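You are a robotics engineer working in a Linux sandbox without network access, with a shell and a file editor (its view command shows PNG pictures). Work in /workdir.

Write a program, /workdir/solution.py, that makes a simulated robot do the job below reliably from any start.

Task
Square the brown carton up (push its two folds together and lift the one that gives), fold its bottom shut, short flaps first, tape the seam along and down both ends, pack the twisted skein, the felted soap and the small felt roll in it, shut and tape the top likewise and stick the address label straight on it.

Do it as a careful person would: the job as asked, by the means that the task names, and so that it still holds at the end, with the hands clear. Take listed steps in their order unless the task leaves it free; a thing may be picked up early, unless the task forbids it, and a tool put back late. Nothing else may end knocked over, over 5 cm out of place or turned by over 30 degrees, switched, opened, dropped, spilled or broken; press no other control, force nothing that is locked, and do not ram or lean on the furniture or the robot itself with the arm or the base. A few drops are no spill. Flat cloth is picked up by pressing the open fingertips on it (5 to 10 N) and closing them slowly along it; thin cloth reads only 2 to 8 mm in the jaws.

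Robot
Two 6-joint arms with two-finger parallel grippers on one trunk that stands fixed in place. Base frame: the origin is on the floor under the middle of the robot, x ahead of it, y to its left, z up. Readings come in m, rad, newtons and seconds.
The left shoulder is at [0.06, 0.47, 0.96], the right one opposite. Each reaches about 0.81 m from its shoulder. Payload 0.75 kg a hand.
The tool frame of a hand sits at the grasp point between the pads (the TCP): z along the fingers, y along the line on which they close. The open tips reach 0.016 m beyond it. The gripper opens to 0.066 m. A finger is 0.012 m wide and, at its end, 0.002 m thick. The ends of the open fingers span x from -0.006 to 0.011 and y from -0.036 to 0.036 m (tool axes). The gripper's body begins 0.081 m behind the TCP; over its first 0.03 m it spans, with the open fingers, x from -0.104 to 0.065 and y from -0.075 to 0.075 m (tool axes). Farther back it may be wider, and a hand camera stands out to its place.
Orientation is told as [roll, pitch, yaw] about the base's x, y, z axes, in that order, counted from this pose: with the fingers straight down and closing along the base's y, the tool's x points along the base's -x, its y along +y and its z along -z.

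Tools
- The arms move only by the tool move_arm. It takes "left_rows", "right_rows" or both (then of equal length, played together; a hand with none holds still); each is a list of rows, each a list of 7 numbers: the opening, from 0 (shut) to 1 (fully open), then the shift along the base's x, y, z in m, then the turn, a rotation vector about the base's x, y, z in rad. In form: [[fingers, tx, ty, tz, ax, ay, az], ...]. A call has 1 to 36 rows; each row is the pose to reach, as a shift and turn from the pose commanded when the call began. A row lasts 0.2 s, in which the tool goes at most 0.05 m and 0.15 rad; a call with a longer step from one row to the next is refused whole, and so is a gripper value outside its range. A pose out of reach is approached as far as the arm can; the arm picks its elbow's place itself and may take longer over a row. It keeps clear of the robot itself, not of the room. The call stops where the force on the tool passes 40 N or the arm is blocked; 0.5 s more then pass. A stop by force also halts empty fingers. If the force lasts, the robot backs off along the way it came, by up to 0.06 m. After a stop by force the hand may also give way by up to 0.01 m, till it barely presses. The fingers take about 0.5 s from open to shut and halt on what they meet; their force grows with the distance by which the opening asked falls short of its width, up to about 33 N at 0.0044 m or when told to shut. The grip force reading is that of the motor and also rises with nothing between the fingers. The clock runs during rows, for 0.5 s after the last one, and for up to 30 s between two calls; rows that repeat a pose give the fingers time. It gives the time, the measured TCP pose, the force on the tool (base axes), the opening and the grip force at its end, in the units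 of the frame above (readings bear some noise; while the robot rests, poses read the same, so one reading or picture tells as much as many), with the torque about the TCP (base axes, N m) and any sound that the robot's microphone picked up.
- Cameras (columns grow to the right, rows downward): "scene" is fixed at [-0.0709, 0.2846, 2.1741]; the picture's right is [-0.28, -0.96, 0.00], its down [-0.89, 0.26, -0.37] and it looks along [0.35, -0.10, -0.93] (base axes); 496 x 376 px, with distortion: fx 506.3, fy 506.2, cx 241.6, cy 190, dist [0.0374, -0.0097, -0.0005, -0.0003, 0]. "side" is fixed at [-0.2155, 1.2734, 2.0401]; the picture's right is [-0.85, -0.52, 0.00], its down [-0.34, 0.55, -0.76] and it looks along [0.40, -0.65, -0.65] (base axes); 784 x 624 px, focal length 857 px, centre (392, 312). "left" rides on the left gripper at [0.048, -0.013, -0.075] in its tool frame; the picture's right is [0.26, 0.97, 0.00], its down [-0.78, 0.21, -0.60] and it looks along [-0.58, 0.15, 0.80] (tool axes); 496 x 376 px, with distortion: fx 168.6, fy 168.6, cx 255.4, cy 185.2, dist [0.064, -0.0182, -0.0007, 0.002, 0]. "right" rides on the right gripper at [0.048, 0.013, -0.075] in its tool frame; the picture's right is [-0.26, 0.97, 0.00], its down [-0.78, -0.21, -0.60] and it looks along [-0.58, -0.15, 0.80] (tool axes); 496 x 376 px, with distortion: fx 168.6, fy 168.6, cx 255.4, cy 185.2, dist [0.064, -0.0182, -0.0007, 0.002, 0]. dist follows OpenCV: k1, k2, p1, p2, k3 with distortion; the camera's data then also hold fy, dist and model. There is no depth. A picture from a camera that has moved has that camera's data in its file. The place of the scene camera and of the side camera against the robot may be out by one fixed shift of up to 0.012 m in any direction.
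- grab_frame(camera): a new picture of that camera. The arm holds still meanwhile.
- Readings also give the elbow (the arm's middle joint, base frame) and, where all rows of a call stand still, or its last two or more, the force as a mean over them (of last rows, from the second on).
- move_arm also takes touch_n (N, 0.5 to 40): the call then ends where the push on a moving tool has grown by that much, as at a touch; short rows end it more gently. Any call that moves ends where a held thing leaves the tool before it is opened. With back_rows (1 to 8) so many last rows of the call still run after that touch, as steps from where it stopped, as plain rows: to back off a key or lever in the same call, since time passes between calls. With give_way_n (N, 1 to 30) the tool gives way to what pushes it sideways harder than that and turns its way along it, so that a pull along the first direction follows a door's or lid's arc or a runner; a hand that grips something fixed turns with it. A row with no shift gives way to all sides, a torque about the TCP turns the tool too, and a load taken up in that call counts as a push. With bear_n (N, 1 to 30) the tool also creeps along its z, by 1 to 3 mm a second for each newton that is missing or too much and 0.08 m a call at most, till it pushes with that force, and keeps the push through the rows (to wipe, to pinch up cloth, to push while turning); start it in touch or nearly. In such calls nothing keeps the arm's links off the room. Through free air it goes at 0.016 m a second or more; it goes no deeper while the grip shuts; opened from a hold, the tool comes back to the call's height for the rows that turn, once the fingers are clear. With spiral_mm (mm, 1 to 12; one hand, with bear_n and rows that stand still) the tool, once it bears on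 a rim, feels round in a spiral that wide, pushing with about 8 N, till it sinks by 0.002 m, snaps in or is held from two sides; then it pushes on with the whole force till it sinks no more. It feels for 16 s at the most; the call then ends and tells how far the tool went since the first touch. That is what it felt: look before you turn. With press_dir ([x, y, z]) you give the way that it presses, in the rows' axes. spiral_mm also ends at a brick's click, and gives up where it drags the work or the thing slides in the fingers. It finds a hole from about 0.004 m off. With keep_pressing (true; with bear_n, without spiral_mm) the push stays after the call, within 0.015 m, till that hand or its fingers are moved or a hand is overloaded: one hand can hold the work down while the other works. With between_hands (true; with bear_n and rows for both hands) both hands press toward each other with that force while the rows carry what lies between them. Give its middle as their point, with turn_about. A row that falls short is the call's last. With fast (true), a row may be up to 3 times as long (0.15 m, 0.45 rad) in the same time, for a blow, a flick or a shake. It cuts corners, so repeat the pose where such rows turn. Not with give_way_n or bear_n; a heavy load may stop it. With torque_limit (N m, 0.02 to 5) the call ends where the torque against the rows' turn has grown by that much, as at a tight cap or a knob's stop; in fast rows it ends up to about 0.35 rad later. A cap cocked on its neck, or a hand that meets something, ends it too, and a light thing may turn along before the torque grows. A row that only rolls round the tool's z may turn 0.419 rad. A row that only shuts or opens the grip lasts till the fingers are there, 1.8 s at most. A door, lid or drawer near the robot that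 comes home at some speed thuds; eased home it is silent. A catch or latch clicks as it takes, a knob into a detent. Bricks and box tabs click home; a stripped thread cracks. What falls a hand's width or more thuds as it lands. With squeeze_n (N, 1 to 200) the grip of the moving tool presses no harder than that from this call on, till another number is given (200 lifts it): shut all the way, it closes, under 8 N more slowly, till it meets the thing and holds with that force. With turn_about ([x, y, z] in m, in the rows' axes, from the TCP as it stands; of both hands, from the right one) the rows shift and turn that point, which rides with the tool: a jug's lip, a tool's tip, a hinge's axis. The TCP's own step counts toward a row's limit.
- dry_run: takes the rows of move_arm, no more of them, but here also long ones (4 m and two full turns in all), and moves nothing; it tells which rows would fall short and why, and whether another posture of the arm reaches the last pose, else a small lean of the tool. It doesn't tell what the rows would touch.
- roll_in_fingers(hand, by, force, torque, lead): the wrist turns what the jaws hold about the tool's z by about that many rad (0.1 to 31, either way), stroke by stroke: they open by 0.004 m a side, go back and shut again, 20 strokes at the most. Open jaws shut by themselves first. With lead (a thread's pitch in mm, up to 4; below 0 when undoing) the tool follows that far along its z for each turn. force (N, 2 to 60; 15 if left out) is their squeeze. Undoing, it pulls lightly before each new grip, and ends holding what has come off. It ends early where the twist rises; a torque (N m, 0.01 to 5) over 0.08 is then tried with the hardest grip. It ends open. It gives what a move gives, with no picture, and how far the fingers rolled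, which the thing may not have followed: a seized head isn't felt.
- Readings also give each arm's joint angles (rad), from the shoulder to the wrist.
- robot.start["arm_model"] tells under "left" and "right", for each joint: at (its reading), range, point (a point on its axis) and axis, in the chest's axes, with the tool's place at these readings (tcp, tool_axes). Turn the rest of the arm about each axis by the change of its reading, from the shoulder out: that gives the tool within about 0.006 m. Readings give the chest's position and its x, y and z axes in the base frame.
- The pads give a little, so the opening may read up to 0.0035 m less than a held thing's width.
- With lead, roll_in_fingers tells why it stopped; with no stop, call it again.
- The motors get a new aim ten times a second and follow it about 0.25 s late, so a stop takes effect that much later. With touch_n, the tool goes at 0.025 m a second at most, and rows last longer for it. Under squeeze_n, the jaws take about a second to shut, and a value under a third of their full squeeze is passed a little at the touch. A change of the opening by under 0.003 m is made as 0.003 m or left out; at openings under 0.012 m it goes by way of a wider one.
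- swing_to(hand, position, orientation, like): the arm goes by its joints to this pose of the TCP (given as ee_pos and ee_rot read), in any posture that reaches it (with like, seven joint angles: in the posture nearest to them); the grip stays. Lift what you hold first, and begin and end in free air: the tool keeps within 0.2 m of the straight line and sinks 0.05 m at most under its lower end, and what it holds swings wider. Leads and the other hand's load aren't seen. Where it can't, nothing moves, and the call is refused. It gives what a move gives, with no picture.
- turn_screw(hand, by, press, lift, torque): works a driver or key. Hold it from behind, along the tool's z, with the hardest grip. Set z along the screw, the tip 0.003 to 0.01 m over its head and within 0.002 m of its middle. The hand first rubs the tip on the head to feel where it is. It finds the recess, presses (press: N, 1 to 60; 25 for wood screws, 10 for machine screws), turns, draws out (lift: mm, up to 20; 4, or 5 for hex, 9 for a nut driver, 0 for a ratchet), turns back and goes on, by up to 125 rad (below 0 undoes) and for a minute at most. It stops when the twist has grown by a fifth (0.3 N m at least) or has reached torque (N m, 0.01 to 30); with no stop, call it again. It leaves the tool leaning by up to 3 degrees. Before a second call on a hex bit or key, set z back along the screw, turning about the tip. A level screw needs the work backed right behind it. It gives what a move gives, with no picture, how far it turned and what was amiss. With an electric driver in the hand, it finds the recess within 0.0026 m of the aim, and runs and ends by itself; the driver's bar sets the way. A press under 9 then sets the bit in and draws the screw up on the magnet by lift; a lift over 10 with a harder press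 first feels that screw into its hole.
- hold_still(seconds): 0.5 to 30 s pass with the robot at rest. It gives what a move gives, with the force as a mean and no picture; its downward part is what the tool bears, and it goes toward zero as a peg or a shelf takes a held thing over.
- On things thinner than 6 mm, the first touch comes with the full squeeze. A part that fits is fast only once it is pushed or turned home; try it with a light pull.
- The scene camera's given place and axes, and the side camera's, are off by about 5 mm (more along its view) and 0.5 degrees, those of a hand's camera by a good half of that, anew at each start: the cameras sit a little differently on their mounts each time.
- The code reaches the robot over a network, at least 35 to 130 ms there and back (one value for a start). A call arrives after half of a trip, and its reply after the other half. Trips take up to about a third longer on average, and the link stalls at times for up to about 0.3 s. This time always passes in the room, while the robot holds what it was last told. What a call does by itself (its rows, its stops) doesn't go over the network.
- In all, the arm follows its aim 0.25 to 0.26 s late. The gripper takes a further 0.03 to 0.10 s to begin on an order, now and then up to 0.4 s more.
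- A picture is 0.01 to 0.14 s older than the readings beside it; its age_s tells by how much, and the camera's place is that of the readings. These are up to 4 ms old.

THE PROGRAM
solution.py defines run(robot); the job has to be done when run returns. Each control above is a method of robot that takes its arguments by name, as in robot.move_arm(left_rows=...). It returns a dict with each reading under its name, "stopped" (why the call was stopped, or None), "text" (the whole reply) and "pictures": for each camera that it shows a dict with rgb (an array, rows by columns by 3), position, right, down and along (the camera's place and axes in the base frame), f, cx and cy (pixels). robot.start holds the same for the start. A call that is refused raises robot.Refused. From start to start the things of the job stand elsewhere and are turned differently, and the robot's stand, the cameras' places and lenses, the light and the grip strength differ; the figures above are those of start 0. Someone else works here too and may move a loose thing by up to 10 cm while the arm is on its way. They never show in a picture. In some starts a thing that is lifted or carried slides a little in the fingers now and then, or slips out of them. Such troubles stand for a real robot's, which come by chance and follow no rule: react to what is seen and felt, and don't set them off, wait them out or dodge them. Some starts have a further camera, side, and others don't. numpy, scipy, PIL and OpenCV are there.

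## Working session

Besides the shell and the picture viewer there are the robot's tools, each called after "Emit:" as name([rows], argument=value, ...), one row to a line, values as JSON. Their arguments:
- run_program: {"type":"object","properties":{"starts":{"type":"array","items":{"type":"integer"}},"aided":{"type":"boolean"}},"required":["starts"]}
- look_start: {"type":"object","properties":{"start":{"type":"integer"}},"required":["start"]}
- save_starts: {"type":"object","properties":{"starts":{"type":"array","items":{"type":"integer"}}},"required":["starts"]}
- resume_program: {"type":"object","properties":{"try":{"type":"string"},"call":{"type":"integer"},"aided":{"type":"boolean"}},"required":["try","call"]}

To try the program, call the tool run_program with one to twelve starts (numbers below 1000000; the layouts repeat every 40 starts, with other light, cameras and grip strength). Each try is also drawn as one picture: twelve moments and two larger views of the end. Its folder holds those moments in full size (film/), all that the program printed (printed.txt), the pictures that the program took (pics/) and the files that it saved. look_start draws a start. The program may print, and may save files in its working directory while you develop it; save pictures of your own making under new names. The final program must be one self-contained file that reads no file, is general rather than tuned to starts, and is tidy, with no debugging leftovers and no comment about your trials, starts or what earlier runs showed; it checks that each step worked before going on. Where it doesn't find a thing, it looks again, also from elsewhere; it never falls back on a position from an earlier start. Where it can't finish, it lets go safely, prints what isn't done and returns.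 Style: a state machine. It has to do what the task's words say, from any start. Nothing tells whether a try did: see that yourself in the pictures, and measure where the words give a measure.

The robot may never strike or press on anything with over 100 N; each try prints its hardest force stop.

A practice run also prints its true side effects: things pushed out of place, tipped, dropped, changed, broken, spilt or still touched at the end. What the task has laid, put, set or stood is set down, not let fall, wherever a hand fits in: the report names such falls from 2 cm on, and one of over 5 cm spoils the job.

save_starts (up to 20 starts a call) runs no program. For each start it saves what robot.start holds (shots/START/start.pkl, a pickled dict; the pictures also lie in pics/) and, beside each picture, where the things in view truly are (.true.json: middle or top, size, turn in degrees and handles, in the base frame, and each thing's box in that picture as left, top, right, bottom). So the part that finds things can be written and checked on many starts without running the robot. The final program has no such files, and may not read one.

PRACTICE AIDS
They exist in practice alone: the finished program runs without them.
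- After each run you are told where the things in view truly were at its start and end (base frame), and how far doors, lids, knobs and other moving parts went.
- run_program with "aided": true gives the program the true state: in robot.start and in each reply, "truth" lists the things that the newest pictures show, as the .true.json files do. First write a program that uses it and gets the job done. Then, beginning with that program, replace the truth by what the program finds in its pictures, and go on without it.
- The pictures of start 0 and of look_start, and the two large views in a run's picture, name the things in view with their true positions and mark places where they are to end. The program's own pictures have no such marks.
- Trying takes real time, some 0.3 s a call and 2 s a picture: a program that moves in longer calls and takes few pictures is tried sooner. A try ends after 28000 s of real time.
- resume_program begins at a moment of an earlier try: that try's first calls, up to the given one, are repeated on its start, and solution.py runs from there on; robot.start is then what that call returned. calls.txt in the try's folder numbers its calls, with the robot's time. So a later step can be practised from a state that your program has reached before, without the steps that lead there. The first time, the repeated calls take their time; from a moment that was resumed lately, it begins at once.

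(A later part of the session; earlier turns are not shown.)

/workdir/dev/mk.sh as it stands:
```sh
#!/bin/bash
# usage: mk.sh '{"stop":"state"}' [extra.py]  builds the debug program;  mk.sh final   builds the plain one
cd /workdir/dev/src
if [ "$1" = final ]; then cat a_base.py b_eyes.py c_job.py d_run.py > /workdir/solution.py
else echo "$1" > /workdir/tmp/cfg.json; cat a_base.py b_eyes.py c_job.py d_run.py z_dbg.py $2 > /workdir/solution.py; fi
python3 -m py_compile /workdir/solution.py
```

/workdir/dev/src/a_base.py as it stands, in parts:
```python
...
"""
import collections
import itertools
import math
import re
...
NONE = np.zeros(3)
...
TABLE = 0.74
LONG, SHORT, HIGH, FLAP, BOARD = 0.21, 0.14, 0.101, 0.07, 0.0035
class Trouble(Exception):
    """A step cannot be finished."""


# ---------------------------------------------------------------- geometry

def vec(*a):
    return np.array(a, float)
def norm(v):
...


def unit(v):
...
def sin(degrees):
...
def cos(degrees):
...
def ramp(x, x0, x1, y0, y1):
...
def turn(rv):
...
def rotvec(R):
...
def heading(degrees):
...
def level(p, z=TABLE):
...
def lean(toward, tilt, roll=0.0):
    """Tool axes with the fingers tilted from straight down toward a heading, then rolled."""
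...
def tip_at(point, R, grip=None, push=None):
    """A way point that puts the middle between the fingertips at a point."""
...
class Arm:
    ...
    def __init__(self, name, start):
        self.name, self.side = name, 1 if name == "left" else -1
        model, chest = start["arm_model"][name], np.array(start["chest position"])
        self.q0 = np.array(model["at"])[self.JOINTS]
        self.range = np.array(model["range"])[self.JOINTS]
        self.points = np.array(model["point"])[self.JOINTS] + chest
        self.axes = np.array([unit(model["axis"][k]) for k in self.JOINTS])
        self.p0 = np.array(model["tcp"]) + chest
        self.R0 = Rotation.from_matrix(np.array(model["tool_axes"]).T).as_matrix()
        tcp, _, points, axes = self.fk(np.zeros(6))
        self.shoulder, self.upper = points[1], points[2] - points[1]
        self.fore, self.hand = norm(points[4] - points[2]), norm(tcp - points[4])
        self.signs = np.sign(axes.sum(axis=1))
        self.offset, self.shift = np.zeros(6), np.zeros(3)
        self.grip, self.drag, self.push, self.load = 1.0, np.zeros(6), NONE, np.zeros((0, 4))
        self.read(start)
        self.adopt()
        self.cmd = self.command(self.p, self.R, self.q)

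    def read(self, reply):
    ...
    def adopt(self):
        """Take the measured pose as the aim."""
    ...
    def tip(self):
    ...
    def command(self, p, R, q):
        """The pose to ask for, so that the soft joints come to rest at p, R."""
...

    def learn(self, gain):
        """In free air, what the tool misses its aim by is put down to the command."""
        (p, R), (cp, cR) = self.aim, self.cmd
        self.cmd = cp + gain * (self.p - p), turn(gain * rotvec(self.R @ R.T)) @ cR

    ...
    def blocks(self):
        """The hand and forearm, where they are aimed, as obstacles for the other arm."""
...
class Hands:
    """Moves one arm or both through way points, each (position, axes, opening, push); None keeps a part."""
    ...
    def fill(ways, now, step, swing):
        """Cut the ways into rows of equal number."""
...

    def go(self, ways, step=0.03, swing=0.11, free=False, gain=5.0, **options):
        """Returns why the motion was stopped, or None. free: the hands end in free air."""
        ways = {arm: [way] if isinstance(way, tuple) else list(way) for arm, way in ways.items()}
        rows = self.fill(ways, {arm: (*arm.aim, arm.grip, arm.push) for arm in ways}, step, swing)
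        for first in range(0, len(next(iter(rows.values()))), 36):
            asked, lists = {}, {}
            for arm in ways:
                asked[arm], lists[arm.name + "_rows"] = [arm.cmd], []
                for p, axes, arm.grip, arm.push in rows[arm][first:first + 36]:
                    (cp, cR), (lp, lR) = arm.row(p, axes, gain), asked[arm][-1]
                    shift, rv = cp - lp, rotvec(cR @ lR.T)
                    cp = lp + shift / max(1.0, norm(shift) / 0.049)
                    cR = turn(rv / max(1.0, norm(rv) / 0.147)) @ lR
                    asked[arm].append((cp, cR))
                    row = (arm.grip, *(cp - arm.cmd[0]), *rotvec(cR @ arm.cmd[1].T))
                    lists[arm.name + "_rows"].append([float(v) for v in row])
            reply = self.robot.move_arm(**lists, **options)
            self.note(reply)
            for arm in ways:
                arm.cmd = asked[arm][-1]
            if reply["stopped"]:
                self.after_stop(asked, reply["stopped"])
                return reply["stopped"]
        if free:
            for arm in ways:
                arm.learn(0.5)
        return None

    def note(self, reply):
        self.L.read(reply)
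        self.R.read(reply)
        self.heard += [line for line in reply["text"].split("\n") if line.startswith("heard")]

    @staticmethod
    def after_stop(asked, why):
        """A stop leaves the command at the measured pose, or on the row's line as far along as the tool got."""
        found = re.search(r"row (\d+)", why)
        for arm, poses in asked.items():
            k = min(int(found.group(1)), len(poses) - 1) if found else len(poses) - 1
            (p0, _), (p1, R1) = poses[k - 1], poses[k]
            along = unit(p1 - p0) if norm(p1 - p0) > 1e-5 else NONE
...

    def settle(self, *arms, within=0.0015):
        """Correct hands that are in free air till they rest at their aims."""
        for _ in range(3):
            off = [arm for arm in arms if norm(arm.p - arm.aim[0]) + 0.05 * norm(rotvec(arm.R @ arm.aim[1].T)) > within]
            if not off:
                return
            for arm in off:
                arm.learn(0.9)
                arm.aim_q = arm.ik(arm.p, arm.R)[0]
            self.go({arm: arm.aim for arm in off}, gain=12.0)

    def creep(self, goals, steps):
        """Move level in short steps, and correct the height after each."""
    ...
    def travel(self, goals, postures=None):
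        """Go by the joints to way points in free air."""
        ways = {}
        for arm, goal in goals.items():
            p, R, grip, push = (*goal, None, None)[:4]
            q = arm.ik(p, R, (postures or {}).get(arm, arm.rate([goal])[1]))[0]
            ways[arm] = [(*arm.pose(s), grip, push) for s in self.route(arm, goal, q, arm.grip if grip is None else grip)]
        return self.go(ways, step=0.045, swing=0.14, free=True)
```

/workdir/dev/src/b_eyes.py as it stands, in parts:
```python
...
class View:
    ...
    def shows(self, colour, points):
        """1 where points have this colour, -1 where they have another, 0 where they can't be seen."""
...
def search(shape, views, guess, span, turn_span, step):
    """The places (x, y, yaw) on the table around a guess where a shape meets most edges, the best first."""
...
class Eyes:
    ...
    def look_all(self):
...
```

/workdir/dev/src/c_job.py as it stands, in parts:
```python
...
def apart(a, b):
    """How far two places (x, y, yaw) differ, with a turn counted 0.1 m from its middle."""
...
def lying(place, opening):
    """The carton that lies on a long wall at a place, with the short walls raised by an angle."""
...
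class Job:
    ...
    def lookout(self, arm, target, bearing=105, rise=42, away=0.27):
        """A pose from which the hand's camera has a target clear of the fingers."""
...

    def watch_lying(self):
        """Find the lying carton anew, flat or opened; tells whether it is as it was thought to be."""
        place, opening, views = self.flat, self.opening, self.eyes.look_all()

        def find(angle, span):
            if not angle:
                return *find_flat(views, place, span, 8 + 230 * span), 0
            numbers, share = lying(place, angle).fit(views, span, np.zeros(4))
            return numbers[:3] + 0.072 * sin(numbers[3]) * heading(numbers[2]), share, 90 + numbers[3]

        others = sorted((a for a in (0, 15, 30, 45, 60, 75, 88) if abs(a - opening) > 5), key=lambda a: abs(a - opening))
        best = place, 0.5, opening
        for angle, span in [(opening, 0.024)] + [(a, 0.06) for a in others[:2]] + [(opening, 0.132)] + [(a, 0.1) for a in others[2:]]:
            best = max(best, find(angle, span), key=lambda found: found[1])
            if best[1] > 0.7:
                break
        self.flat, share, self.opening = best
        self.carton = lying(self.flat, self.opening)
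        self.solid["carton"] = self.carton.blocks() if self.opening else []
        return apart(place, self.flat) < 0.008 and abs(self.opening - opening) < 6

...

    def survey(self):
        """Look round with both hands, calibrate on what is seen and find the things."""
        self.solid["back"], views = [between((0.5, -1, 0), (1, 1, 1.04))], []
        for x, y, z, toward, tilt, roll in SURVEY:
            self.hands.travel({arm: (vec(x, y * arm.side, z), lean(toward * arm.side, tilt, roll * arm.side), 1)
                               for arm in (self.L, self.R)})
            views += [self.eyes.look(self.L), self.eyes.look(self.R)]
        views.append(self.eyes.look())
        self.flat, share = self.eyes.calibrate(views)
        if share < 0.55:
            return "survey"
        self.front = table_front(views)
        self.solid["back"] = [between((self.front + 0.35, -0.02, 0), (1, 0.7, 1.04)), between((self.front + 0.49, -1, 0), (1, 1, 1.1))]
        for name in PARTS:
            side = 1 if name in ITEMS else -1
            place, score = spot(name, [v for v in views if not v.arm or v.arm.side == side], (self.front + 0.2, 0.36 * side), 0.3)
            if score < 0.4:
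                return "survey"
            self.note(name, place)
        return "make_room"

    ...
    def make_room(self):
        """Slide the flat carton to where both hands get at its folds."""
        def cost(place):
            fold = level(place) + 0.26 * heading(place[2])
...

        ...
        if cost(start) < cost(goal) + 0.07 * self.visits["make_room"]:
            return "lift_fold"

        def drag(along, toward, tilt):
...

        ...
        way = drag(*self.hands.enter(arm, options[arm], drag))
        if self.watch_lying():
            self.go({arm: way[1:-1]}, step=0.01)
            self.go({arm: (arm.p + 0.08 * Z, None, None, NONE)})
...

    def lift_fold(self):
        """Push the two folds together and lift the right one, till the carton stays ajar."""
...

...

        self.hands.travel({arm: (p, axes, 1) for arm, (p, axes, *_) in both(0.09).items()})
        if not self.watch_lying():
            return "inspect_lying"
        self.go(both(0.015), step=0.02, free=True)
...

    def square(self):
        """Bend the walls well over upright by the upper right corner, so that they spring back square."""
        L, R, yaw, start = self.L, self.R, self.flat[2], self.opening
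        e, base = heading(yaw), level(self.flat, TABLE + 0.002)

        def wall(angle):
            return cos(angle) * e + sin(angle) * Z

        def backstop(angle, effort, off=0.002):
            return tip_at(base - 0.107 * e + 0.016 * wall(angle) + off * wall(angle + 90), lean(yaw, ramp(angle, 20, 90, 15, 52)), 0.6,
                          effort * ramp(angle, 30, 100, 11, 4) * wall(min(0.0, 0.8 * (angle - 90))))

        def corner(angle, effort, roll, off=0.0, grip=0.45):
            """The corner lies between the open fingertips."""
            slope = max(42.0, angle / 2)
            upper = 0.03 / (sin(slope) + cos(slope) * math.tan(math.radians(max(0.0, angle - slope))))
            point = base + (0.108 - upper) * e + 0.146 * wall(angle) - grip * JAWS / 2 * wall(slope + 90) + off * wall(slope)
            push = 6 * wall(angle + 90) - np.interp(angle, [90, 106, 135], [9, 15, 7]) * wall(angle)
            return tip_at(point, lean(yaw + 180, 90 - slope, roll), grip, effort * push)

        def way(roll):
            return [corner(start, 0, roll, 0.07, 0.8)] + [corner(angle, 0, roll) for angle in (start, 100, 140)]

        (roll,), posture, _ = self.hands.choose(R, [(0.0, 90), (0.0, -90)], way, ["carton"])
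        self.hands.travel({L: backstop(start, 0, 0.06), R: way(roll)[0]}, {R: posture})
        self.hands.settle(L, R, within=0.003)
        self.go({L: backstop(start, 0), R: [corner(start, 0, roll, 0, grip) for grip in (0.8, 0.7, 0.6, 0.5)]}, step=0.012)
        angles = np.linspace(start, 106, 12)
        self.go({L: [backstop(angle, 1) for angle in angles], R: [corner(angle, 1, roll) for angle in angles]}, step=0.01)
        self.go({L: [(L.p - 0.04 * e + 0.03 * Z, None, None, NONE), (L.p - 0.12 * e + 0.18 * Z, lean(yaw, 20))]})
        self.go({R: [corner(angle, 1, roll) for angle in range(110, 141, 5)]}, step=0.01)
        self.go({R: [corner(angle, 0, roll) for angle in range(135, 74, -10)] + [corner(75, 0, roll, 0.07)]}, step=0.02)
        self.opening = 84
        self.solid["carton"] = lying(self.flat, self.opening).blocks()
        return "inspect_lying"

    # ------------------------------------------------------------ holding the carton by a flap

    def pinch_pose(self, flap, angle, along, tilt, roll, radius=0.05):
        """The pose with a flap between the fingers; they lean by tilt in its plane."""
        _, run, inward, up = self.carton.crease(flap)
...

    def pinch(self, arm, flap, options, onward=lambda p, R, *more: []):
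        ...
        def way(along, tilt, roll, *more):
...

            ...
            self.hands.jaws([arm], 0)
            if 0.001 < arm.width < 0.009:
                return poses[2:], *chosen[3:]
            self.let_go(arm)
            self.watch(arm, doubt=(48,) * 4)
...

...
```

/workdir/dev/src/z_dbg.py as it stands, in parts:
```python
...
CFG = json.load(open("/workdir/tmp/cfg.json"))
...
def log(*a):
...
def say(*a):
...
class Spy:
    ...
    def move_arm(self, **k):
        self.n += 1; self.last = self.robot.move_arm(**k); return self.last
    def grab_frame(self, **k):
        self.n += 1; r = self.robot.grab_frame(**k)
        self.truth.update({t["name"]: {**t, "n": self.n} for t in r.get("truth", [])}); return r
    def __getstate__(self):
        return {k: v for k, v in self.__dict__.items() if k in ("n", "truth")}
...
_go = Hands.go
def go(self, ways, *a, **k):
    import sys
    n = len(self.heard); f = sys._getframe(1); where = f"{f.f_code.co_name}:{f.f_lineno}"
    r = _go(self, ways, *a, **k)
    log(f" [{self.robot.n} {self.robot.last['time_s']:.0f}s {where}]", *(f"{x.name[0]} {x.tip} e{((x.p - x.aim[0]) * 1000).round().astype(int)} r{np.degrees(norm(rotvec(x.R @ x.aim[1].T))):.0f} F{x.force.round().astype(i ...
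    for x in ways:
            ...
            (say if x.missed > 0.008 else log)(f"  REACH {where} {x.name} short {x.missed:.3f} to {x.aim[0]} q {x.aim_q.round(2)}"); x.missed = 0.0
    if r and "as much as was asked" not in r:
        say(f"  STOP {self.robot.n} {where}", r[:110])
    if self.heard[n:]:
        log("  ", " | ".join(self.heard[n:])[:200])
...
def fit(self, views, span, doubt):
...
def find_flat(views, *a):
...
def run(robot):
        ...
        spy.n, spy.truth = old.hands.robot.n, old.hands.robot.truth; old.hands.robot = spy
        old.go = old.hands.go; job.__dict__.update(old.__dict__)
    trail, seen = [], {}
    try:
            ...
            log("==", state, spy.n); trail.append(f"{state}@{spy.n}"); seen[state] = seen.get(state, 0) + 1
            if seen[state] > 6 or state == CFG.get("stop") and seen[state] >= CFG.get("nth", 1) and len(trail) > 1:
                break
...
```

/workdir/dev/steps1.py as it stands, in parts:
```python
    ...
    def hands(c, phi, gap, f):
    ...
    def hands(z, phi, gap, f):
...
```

```bash
cd /workdir/dev/src && python3 - <<'EOF'
s = open('a_base.py').read()
a = s.index("    def go(self, ways"); b = s.index("    def settle(self")
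s = s[:a] + '''    def go(self, ways, step=0.03, swing=0.11, free=False, gain=5.0, **options):
        """Raises Stopped where the robot ends the motion early. free: the hands end in free air."""
        ways = {arm: [way] if isinstance(way, tuple) else list(way) for arm, way in ways.items()}
        rows = self.fill(ways, {arm: (*arm.aim, arm.grip, arm.push) for arm in ways}, step, swing)
        done = 0
        while done < len(next(iter(rows.values()))):
            asked, lists = {}, {}
            for arm in ways:
                asked[arm], lists[arm.name + "_rows"] = [arm.cmd], []
                for p, axes, arm.grip, arm.push in rows[arm][done:done + 36]:
                    (cp, cR), (lp, lR) = arm.row(p, axes, gain), asked[arm][-1]
                    shift, rv = cp - lp, rotvec(cR @ lR.T)
                    cp = lp + shift / max(1.0, norm(shift) / 0.049)
                    cR = turn(rv / max(1.0, norm(rv) / 0.147)) @ lR
                    asked[arm].append((cp, cR))
                    row = (arm.grip, *(cp - arm.cmd[0]), *rotvec(cR @ arm.cmd[1].T))
                    lists[arm.name + "_rows"].append([float(v) for v in row])
                arm.cmd = asked[arm][-1]
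            reply = self.robot.move_arm(**lists, **options)
            self.note(reply)
            why = reply["stopped"]
            if not why:
                done += 36
                continue
            found = re.search(r"row (\\d+)", why)
            played = int(found.group(1)) if found else 1
            for arm in ways:
                arm.halt(asked[arm][played - 1:played + 1], "measured one" in why)
                arm.grip = rows[arm][done + played - 1][2]
            if "left the tool" not in why or any(arm.holds and arm.name + " hand" in why for arm in (self.L, self.R)):
                raise Stopped(why)
            done += played
        if free:
            for arm in ways:
                arm.learn(0.5)

    def note(self, reply):
        self.L.read(reply)
        self.R.read(reply)
        self.heard += [line for line in reply["text"].split("\\n") if line.startswith("heard")]

    def jaws(self, arms, grip, push=None):
        """Open or shut the fingers where they stand; a hard squeeze may count as a block, and is then finished."""
        for arm in arms:
            arm.holds = None
        for _ in range(2):
            with contextlib.suppress(Stopped):
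                return self.go({arm: [(None, None, grip, push)] * 4 for arm in arms})

''' + s[b:]
s = s.replace('''    def learn(self, gain):''', '''    def halt(self, row, reset):
        """A stop leaves the command on the row's line as far along as the tool got, or resets it to hold the tool there."""
        (p0, _), (p1, R1) = row
        along = unit(p1 - p0) if norm(p1 - p0) > 1e-5 else NONE
        self.push = NONE
        self.adopt()
        self.cmd = p0 + along * np.clip(np.dot(self.raw[0] - p0, along), 0.0, norm(p1 - p0)), R1
        if reset:
            self.cmd = self.command(self.p, self.R, self.q)

    def learn(self, gain):''')
s = s.replace('''        self.read(start)
        self.adopt()''', '''        self.holds = None
        self.read(start)
        self.adopt()''')
s = s.replace('''    """A step cannot be finished."""
''', '''    """A step cannot be finished."""


class Stopped(Trouble):
    """The robot ended a motion early."""
''')
s = s.replace("import collections\n", "import collections\nimport contextlib\n")
s = s.replace("        return self.go(ways, step=0.045, swing=0.14, free=True)", "        self.go(ways, step=0.045, swing=0.14, free=True)")
open('a_base.py', 'w').write(s)

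s = open('c_job.py').read()
a = s.index("    def watch_lying(self):"); b = s.index("    def survey(self):")
s = s[:a] + '''    def watch_lying(self, wide=0.132):
        """Find the lying carton anew, flat or opened by some angle; tells whether it shows."""
        views = self.eyes.look_all()

        def find(place, angle, span):
            if angle < 5:
                return *find_flat(views, place, span, min(40, 8 + 230 * span)), 0
            numbers, share = lying(place, angle).fit(views, span, np.zeros(4))
            return numbers[:3] + 0.072 * sin(numbers[3]) * heading(numbers[2]), share, 90 + numbers[3]

        others = sorted((a for a in (0, 12, 26, 42, 58, 74, 88) if abs(a - self.opening) > 5), key=lambda a: abs(a - self.opening))
        for angle, span in [(self.opening, 0.024), (self.opening, wide)] + [(a, wide) for a in others]:
            place, share, angle = find(self.flat, angle, span)
            if share > 0.6:
                place, share, angle = find(place, angle, 0.006)
            if share > 0.72:
                self.flat, self.opening, self.carton = place, angle, lying(place, angle)
                self.solid["carton"] = self.carton.blocks() if angle else []
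                return True
        return False

    def lies_still(self):
        place, opening = self.flat, self.opening
        return self.watch_lying() and apart(place, self.flat) < 0.008 and abs(opening - self.opening) < 6

    def inspect_lying(self):
        """Look at the lying carton with both hands, and name the step that it is ready for."""
        middle = level(self.flat, TABLE + 0.07 * sin(self.opening)) + 0.07 * cos(self.opening) * heading(self.flat[2])
        for bearing, away, wide in ((125, 0.27, 0.132), (100, 0.33, 0.25)):
            self.hands.travel({arm: self.lookout(arm, middle, bearing, away=away) for arm in (self.L, self.R)})
            if self.watch_lying(wide):
                return "make_room" if self.opening < 18 else "square" if self.opening < 76 else "stand_up"
        raise Trouble("the lying carton is not to be seen")

''' + s[b:]
s = s.replace("        if self.watch_lying():\n            self.go({arm: way[1:-1]}", "        if self.lies_still():\n            self.go({arm: way[1:-1]}")
s = s.replace("        if not self.watch_lying():\n            return \"inspect_lying\"", "        if not self.lies_still():\n            return \"inspect_lying\"")
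s = s.replace('''            if 0.001 < arm.width < 0.009:
                return''', '''            if 0.001 < arm.width < 0.009:
                arm.holds = "carton"
                return''')
open('c_job.py', 'w').write(s)

s = open('z_dbg.py').read()
s = s.replace('''    r = _go(self, ways, *a, **k)
''', '''    r = None
    try:
        _go(self, ways, *a, **k)
    except Stopped as ex:
        r = ex
''')
s = s.replace('''    if r and "as much as was asked" not in r:
        say(f"  STOP {self.robot.n} {where}", r[:110])
''', '')
s = s.replace('''    return r
Hands.go = go''', '''    if r:
        log("  ^ raised in", where); raise r
Hands.go = go''')
s = s.replace('''        self.n += 1; self.last = self.robot.move_arm(**k); return self.last
''', '''        self.n += 1; self.last = self.robot.move_arm(**k); r = self.last["stopped"]
        if r: (log if "as much as was asked" in r else say)(f"  STOP {self.n}", r[8:90])
        return self.last
''')
s = s.replace('''        old.go = old.hands.go;''', '''        for x in (old.L, old.R): x.__dict__.setdefault("holds", None)
        old.go = old.hands.go;''')
open('z_dbg.py', 'w').write(s)
EOF
cd /workdir; dev/mk.sh '{"fits":1,"stop":"take_gun"}'
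```

```text
(no output)
```

Emit:
resume_program(try="064_start0", call=62, aided=true)

```text
start 0: the program ran to its end; ended at 229 s after 89 calls; force stops 1, the hardest at 50 N; side effects: order gun is still touched; picture: runs/066_start0/film.png
truly, at the start (base frame, m): brown carton middle [0.495, 0.122, 0.742], turned -85.0 degrees; twisted skein middle [0.518, 0.536, 0.758], turned 175.0 degrees; brown carton inside top [0.451, 0.119, 0.813], turned -85.0 degrees; felted soap middle [0.387, 0.399, 0.756], turned 102.0 degrees; small felt roll middle [0.474, 0.335, 0.759], turned -74.0 degrees; address label middle [0.499, -0.385, 0.815], turned -81.0 degrees; leaflet middle [0.709, 0.42, 0.887], turned -88.0 degrees; brown carton left bottom flap middle [0.41, 0.15, 0.748], turned to 0.0 degrees (shut 90.0, open 0.0); brown carton left wall middle [0.492, 0.157, 0.748], turned to 2.0 degrees (shut 90.0, open 0.0); brown carton back bottom flap middle [0.421, -0.024, 0.751], turned to 0.0 degrees (shut 90.0, open 0.0); brown carton left top flap middle [0.574, 0.164, 0.748], turned to 0.0 degrees (shut 90.0, open 0.0); brown carton front bottom flap middle [0.409, 0.115, 0.742], turned to 0.0 degrees (shut 90.0, open 0.0); brown carton front top flap middle [0.581, 0.13, 0.742], turned to 0.0 degrees (shut 90.0, open 0.0); brown carton back wall middle [0.507, -0.017, 0.751], turned to 178.0 degrees (shut 90.0, open 0.0); teal tape gun middle [0.531, -0.195, 0.769], turned -3.0 degrees; brown carton back top flap middle [0.593, -0.01, 0.751], turned to 0.0 degrees (shut 90.0, open 0.0)
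truly, at the end (base frame, m): brown carton middle [0.388, 0.063, 0.742], turned -88.0 degrees; twisted skein middle [0.518, 0.536, 0.758], turned 175.0 degrees; brown carton inside top [0.343, 0.061, 0.813], turned -88.0 degrees; felted soap middle [0.387, 0.399, 0.756], turned 102.0 degrees; small felt roll middle [0.475, 0.346, 0.759], turned -72.0 degrees; address label middle [0.499, -0.385, 0.815], turned -81.0 degrees; brown carton left wall middle [0.387, 0.098, 0.754], turned to 6.9 degrees (shut 90.0, open 0.0); brown carton right wall middle [0.393, -0.112, 0.75], turned to 6.9 degrees (shut 90.0, open 0.0); brown carton left bottom flap middle [0.305, 0.096, 0.754], turned to 0.0 degrees (shut 90.0, open 0.0); brown carton left top flap middle [0.469, 0.101, 0.754], turned to 0.0 degrees (shut 90.0, open 0.0); brown carton back wall middle [0.392, -0.076, 0.762], turned to 173.1 degrees (shut 90.0, open 0.0); brown carton right bottom flap middle [0.311, -0.114, 0.75], turned to -0.1 degrees (shut 90.0, open 0.0); brown carton back top flap middle [0.478, -0.074, 0.762], turned to 0.0 degrees (shut 90.0, open 0.0); brown carton front bottom flap middle [0.302, 0.06, 0.742], turned to 0.1 degrees (shut 90.0, open 0.0); brown carton front top flap middle [0.474, 0.065, 0.742], turned to 0.0 degrees (shut 90.0, open 0.0); brown carton back bottom flap middle [0.306, -0.079, 0.762], turned to 0.0 degrees (shut 90.0, open 0.0)
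truly, parts that move: brown carton left bottom flap turns from 90 (shut) to 0 (open) degrees: 0 at the start, 0 to 0 on the way, 0 at the end; brown carton left wall turns from 90 (shut) to 0 (open) degrees: 2 at the start, 2 to 32.9 on the way, 6.9 at the end; brown carton back bottom flap turns from 90 (shut) to 0 (open) degrees: 0 at the start, 0 to 0 on the way, 0 at the end; brown carton left top flap turns from 90 (shut) to 0 (open) degrees: 0 at the start, 0 to 0 on the way, 0 at the end; brown carton front bottom flap turns from 90 (shut) to 0 (open) degrees: 0 at the start, 0 to 0.1 on the way, 0.1 at the end; brown carton front top flap turns from 90 (shut) to 0 (open) degrees: 0 at the start, 0 to 0 on the way, 0 at the end; brown carton back wall turns from 90 (shut) to 0 (open) degrees: 178 at the start, 147.1 to 178 on the way, 173.1 at the end; brown carton back top flap turns from 90 (shut) to 0 (open) degrees: 0 at the start, 0 to 0 on the way, 0 at the end
resumed 065_start0/state062.key square 0.000
  STOP 65 in row 8 (right hand): the held thing left the tool; the commanded pose is now the
  STOP 69 in row 12 (right hand): the held thing left the tool; the commanded pose is now th
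  STOP 151 in row 1 (right hand): the force on the tool passed its limit at 50 N (the reading
    ~~~^^^^^^^^^^^^^^^^^^^^^
  File "solution.py", line 348, in go
    raise Stopped(why)
<run_path>.Stopped: stopped in row 1 (right hand): the force on the tool passed its limit at 50 N (the readings are from after the stop); the commanded pose is now the measured one

square@62 inspect_lying@70 make_room@74 inspect_lying@80 make_room@84 lift_fold@84 inspect_lying@101 make_room@105 lift_fold@105 inspect_lying@121 make_room@125 lift_fold@125 inspect_lying@141 make_room@145 lift_fold@145 -> lift_fold
```

```bash
cd /workdir; cat runs/066_start0/log.txt | cut -c1-190 | grep -v creep | head -64; ls runs/066_start0/film
```

```text
== square 62
  choose right [90.0] [ 0.3  0.4  2.   1.2  0.9 -0.5] 0.45
 [63 92s travel:454] l [0.427 0.179 0.8  ] e[ 1 -1  0] r0 F[-5  3  2] w0.04 r [ 0.417 -0.2    0.851] e[-1  0 -1] r0 F[-5 -1  2] w0.0529
 [64 94s square:1142] l [0.425 0.145 0.753] e[-1 -2  1] r0 F[-4  3  3] w0.04 r [ 0.417 -0.143  0.811] e[-2 -1 -2] r0 F[ 0  0 -4] w0.0327
  STOP 65 in row 8 (right hand): the held thing left the tool; the commanded pose is now the
 [66 102s square:1144] l [0.435 0.166 0.766] e[9 1 9] r2 F[ 0  7 10] w0.04 r [ 0.432 -0.026  0.871] e[ 10 -17  -2] r2 F[ -6 -16  18] w0.0343
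 [67 104s square:1145] l [0.444 0.29  0.945] e[ 6 -3  5] r1 F[ 1  0 -4] w0.04
 [68 108s square:1146] r [0.443 0.06  0.877] e[18  1 46] r6 F[-13 -21  24] w0.0489
  STOP 69 in row 12 (right hand): the held thing left the tool; the commanded pose is now th
 [70 114s square:1147] r [ 0.421 -0.127  0.912] e[ 2  3 -7] r0 F[ 5  4 -4] w0.0281
== inspect_lying 70
 [71 117s travel:454] l [0.319 0.199 0.978] e[ 5 -2  0] r1 F[ 5 -3  1] w0.0659 r [ 0.315 -0.11   0.974] e[ 2  3 -3] r0 F[5 5 0] w0.0659
  fit 74 lying 0.414 0.061 -104 sh0 q0.37 ? ? ? 0,7,0@2/0 1s
  fit 74 lying 0.387 -0.089 -101 sh-4 q0.43 ? ? ? -3,-3,-23@4/0 1s
  fit 74 lying 0.386 -0.100 -98 sh-13 q0.47 ? ? ? -3,-6,-21@3/0 1s
  fit 74 lying 0.382 -0.121 -98 sh-34 q0.51 ? ? ? -4,-3,-11@6/0 1s
  fit 74 lying 0.377 -0.012 -104 sh-48 q0.47 ? ? ? -22,-13,24@3/0 1s
  fit 74 lying 0.396 -0.005 -100 sh-70 q0.66 ? ? ? ? 1s
  fit 74 lying 0.397 -0.009 -100 sh-80 q0.86 ? ? ? ? 0s
== make_room 74
  choose left [0.07, -54.798, 6.0] [ 1.   0.9  0.9 -0.   1.2  0. ] 0.18
  choose right [0.12, 51.455, 6.0] [ 0.9  0.7  1.3 -0.   1.   0. ] 0.41
  choose left [0.07, -54.798, 6.0] [ 1.   0.9  0.9 -0.   1.2  0. ] 0.18
 [75 127s travel:454] l [ 0.402 -0.009  0.805] e[ 4 -1 -2] r0 F[-7 10  0] w0.0659
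  fit 78 lying 0.398 -0.007 -99 sh-81 q0.79 ? ? ? ? 1s
  fit 78 lying 0.398 -0.007 -98 sh-81 q0.80 ? ? ? ? 0s
 [79 132s make_room:1068] l [0.394 0.047 0.749] e[-2 -4  2] r0 F[  4 -10   7] w0.0659
 [80 133s make_room:1069] l [0.395 0.046 0.825] e[ 2 -1 -4] r1 F[ 0 -1 -5] w0.0659
== inspect_lying 80
 [81 137s travel:454] l [0.286 0.206 0.917] e[ 0 -2 -2] r0 F[ 3 -4 -1] w0.0659 r [ 0.285 -0.104  0.915] e[-1  0 -3] r0 F[0 0 2] w0.0659
  fit 84 lying 0.395 0.051 -91 sh-83 q0.82 ? ? ? ? 1s
  fit 84 lying 0.393 0.050 -92 sh-83 q0.82 ? ? ? ? 0s
== make_room 84
== lift_fold 84
 [85 141s travel:454] l [0.401 0.249 0.828] e[ 1 -1 -2] r0 F[-5  3  0] w0.0659 r [ 0.387 -0.147  0.83 ] e[ 0 -1  0] r0 F[-5 -6  1] w0.0659
  fit 88 lying 0.395 0.051 -91 sh-83 q0.78 ? ? ? ? 1s
  fit 88 lying 0.395 0.051 -91 sh-83 q0.78 ? ? ? ? 0s
 [89 144s lift_fold:1095] l [0.397 0.251 0.752] e[-2  1 -3] r0 F[-1  0  2] w0.04 r [ 0.389 -0.146  0.754] e[ 1  0 -1] r0 F[1 0 3] w0.0
 [90 145s settle:376] l [0.4   0.249 0.757] e[0 0 2] r0 F[ 1  0 -5] w0.04
 [91 147s lift_fold:1097] l [0.402 0.248 0.739] e[ 3 -1  5] r0 F[-3  3  3] w0.04 r [ 0.387 -0.146  0.74 ] e[0 0 6] r0 F[-7 -8 17] w0.0
 [92 148s lift_fold:1099] l [0.4   0.249 0.744] e[ 1 -1  2] r0 F[ 2 -1 -4] w0.04 r [ 0.385 -0.147  0.755] e[-3 -1 -4] r1 F[ 2  1 -4] w0.0
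 [97 153s lift_fold:1101] l [0.399 0.225 0.743] e[ 0 -5  1] r1 F[-4  4  1] w0.04 r [ 0.386 -0.122  0.762] e[-3  4  2] r1 F[-5 -4  1] w0.0
 [98 155s lift_fold:1103] l [0.385 0.189 0.747] e[-13 -36   4] r4 F[-2  2  2] w0.04 r [ 0.363 -0.09   0.77 ] e[-22  31   8] r4 F[ 1  1 -5] w0.0
 [99 159s lift_fold:1105] l [0.389 0.2   0.747] e[ -9 -25   4] r3 F[ 4 -4  0] w0.0402 r [ 0.371 -0.084  0.835] e[-15  19   3] r3 F[ 0  0 -4] w0.0
 [100 161s lift_fold:1112] l [0.396 0.21  0.745] e[ -3 -15   2] r2 F[-5  4  3] w0.0402 r [ 0.377 -0.107  0.777] e[-9 15  5] r2 F[0 1 2] w0.0
 [101 163s lift_fold:1113] l [0.399 0.247 0.834] e[ 2 -3 -1] r0 F[ 0  0 -4] w0.04 r [ 0.376 -0.146  0.865] e[ 0  1 -2] r0 F[ 0  1 -3] w0.0
== inspect_lying 101
 [102 165s travel:454] l [0.288 0.208 0.917] e[ 2 -2  1] r0 F[ 4 -3  0] w0.0659 r [ 0.284 -0.101  0.916] e[-1  3  0] r0 F[ 4  5 -1] w0.0656
  fit 105 lying 0.394 0.060 -91 sh-83 q0.84 ? ? ? ? 1s
  fit 105 lying 0.394 0.060 -91 sh-83 q0.84 ? ? ? ? 1s
== make_room 105
== lift_fold 105
 [106 170s travel:454] l [0.398 0.259 0.829] e[ 2  0 -1] r0 F[-5  3  1] w0.0659 r [ 0.392 -0.138  0.832] e[ 0 -2  2] r0 F[-4 -4  0] w0.0656
  fit 109 lying 0.394 0.059 -91 sh-83 q0.79 ? ? ? ? 1s
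  fit 109 lying 0.394 0.059 -91 sh-83 q0.79 ? ? ? ? 0s
 [110 173s lift_fold:1095] l [0.395 0.26  0.754] e[-1  1 -1] r0 F[0 1 2] w0.04 r [ 0.394 -0.139  0.756] e[ 2 -2  1] r0 F[1 2 3] w0.0
 [111 174s lift_fold:1097] l [0.395 0.261 0.737] e[-1  2  3] r0 F[-8  6 18] w0.0405 r [ 0.391 -0.138  0.74 ] e[-1 -1  6] r0 F[-7 -9 17] w0.0
 [112 176s lift_fold:1099] l [0.395 0.261 0.737] e[-1  2 -2] r0 F[ 2 -1 -3] w0.0402 r [ 0.388 -0.141  0.755] e[-4 -4 -5] r1 F[ 0  1 -5] w0.0
 [117 181s lift_fold:1101] l [0.395 0.236 0.74 ] e[-1 -3  1] r1 F[-4  2  3] w0.04 r [ 0.388 -0.112  0.761] e[-4  5  1] r0 F[-5 -4  2] w0.0
 [118 183s lift_fold:1103] l [0.382 0.201 0.744] e[-13 -35   4] r4 F[-3  2  1] w0.04 r [ 0.364 -0.078  0.766] e[-24  34   5] r4 F[-2 -3 -1] w0.0
 [119 186s lift_fold:1105] l [0.386 0.217 0.742] e[ -9 -19   1] r2 F[ 5 -3 -5] w0.04 r [ 0.371 -0.073  0.834] e[-17  21   4] r3 F[ 0  1 -5] w0.0
 [120 189s lift_fold:1112] l [0.391 0.221 0.742] e[ -4 -14   2] r2 F[-3  4  1] w0.04 r [ 0.378 -0.097  0.776] e[-10  15   6] r2 F[1 1 2] w0.0
 [121 190s lift_fold:1113] l [0.391 0.259 0.83 ] e[ 0 -2 -2] r0 F[ 1  0 -5] w0.04 r [ 0.379 -0.137  0.865] e[ 1  1 -1] r0 F[ 0  1 -3] w0.0
== inspect_lying 121
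00_88s.png
01_94s.png
02_108s.png
03_127s.png
04_137s.png
05_142s.png
06_159s.png
07_170s.png
08_190s.png
09_209s.png
10_221s.png
11_229s.png
```

```bash
cd /workdir/dev/src && cp c_job.py ../c_job_planB.py && python3 - <<'EOF'
s = open('c_job.py').read()
a = s.index("    def lift_fold(self):"); b = s.index("    # ------------------------------------------------------------ holding the carton by a flap")
s = s[:a] + '''    def square(self):
        """Push the two folds together, lift the right one, and bend the walls well over so that they spring back square."""
        L, R, yaw = self.L, self.R, self.flat[2]
        e, shift = heading(yaw), np.clip(self.flat[1] - 0.05, 0.05, 0.12)
        left, right = level(self.flat) - 0.128 * e, level(self.flat) + 0.268 * e

        def both(up, inward=0.0, force=0.0):
            return {L: tip_at(left + inward * e + up * Z, lean(yaw, 4), 0.6, force * e),
                    R: tip_at(right - inward * e + up * Z, lean(yaw + 180, 14), 0, -force * e)}

        def lifted(angles, effort=1.0):
            ways = {L: [], R: []}
            for angle in angles:
                slide, force = ramp(angle, 30, 90, 0, 1), effort * np.interp(angle, [0, 10, 30, 60, 90], [17, 15, 10, 7, 6])
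                arc = SHORT * ((cos(angle) - 1) * e + sin(angle) * Z)
                ways[L].append(tip_at(left + slide * (shift * e + 0.008 * Z), lean(yaw, ramp(angle, 14, 85, 4, 52)), None, force * e))
                ways[R].append(tip_at(right + slide * (shift * e - 0.025 * Z) + arc, lean(yaw + 180, ramp(angle, 40, 90, 14, 0)), None, -force * e))
            return ways

        def over(angle, force):
            return tip_at(top + 0.125 * (cos(angle) * e + (sin(angle) - 1) * Z),
                          lean(yaw + 160, ramp(angle, 100, 140, 0, 25), -20), None, force * (-4 * e - 10 * Z))

        self.hands.travel({arm: (p, axes, 1) for arm, (p, axes, *_) in both(0.09).items()})
        if not self.lies_still():
            return "inspect_lying"
        self.go(both(0.015), step=0.02, free=True)
        self.hands.settle(L, R, within=0.003)
        self.go(both(-0.006), step=0.005)
        left[2], right[2] = L.tip[2] + 0.0028, R.tip[2] + 0.003
        self.go(both(0.0), step=0.005)
        self.hands.creep(both(0.0, 0.018), 4)
        self.go(both(0.0, 0.02, 2), step=0.005)
        left, right = L.tip, R.tip
        self.go(lifted([0]), step=0.005)
        span = norm(L.tip - R.tip)
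        self.go(lifted([2, 4, 6, 8, 10, 14, 18, 22, 26, 30]), step=0.006)
        if not 0.004 < span - norm(L.tip - R.tip) < 0.03:
            self.go(lifted([20, 10, 4], 0.4), step=0.01)
            self.go({arm: [(arm.p + k * 0.02 * e + 0.005 * Z, None, None, NONE), (arm.p + k * 0.04 * e + 0.09 * Z,)]
                     for arm, k in ((L, -1), (R, 1))})
            return "inspect_lying"
        self.go(lifted(range(40, 91, 10)), step=0.01)
        self.flat, self.opening, top = self.flat + shift * e, 84, R.tip - 0.004 * Z
        self.go({R: tip_at(top, R.aim[1], None, -5 * e - 10 * Z)}, step=0.005)
        self.go({L: [tip_at(L.tip + 0.05 * Z - 0.03 * e, L.aim[1], None, NONE), tip_at(left + 0.19 * Z - 0.1 * e, lean(yaw, 13))]})
        self.go({R: [over(angle, ramp(angle, 90, 120, 1, 0.3)) for angle in range(95, 151, 5)]}, step=0.01)
        self.go({R: [over(angle, 0) for angle in range(150, 69, -10)]}, step=0.02)
        self.go({R: (R.aim[0] + 0.02 * e + 0.1 * Z,)})
        self.solid["carton"] = lying(self.flat, self.opening).blocks()
        return "inspect_lying"

    def flatten(self):
        """Press a carton that is only ajar flat again, to begin anew."""
        e, axes = heading(self.flat[2]), lean(self.flat[2] + 180, 10)
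        way = [tip_at(level(self.flat, TABLE + 0.004) + (0.05 + SHORT * cos(angle)) * e + SHORT * sin(angle) * Z, axes, 1, -5 * Z)
               for angle in np.linspace(self.opening, 0, 8)]
        self.hands.travel({self.R: (way[0][0] + 0.04 * Z, axes, 1)})
        self.go({self.R: way + [(way[-1][0] + 0.1 * Z, axes, 1, NONE)]}, step=0.015)
        self.opening = 8
        return "inspect_lying"

''' + s[b:]
s = s.replace('''return "make_room" if self.opening < 18 else "square" if self.opening < 76 else "stand_up"''', '''return "make_room" if self.opening < 14 else "flatten" if self.opening < 72 else "stand_up"''')
s = s.replace('return "lift_fold"', 'return "square"')
open('c_job.py', 'w').write(s)
s = open('z_dbg.py').read()
s = s.replace("if seen[state] > 6 or", "if seen[state] > CFG.get('max', 5) or")
open('z_dbg.py', 'w').write(s)
EOF
cd /workdir; dev/mk.sh '{"fits":1,"stop":"fold_short"}'
```

```text
(no output)
```

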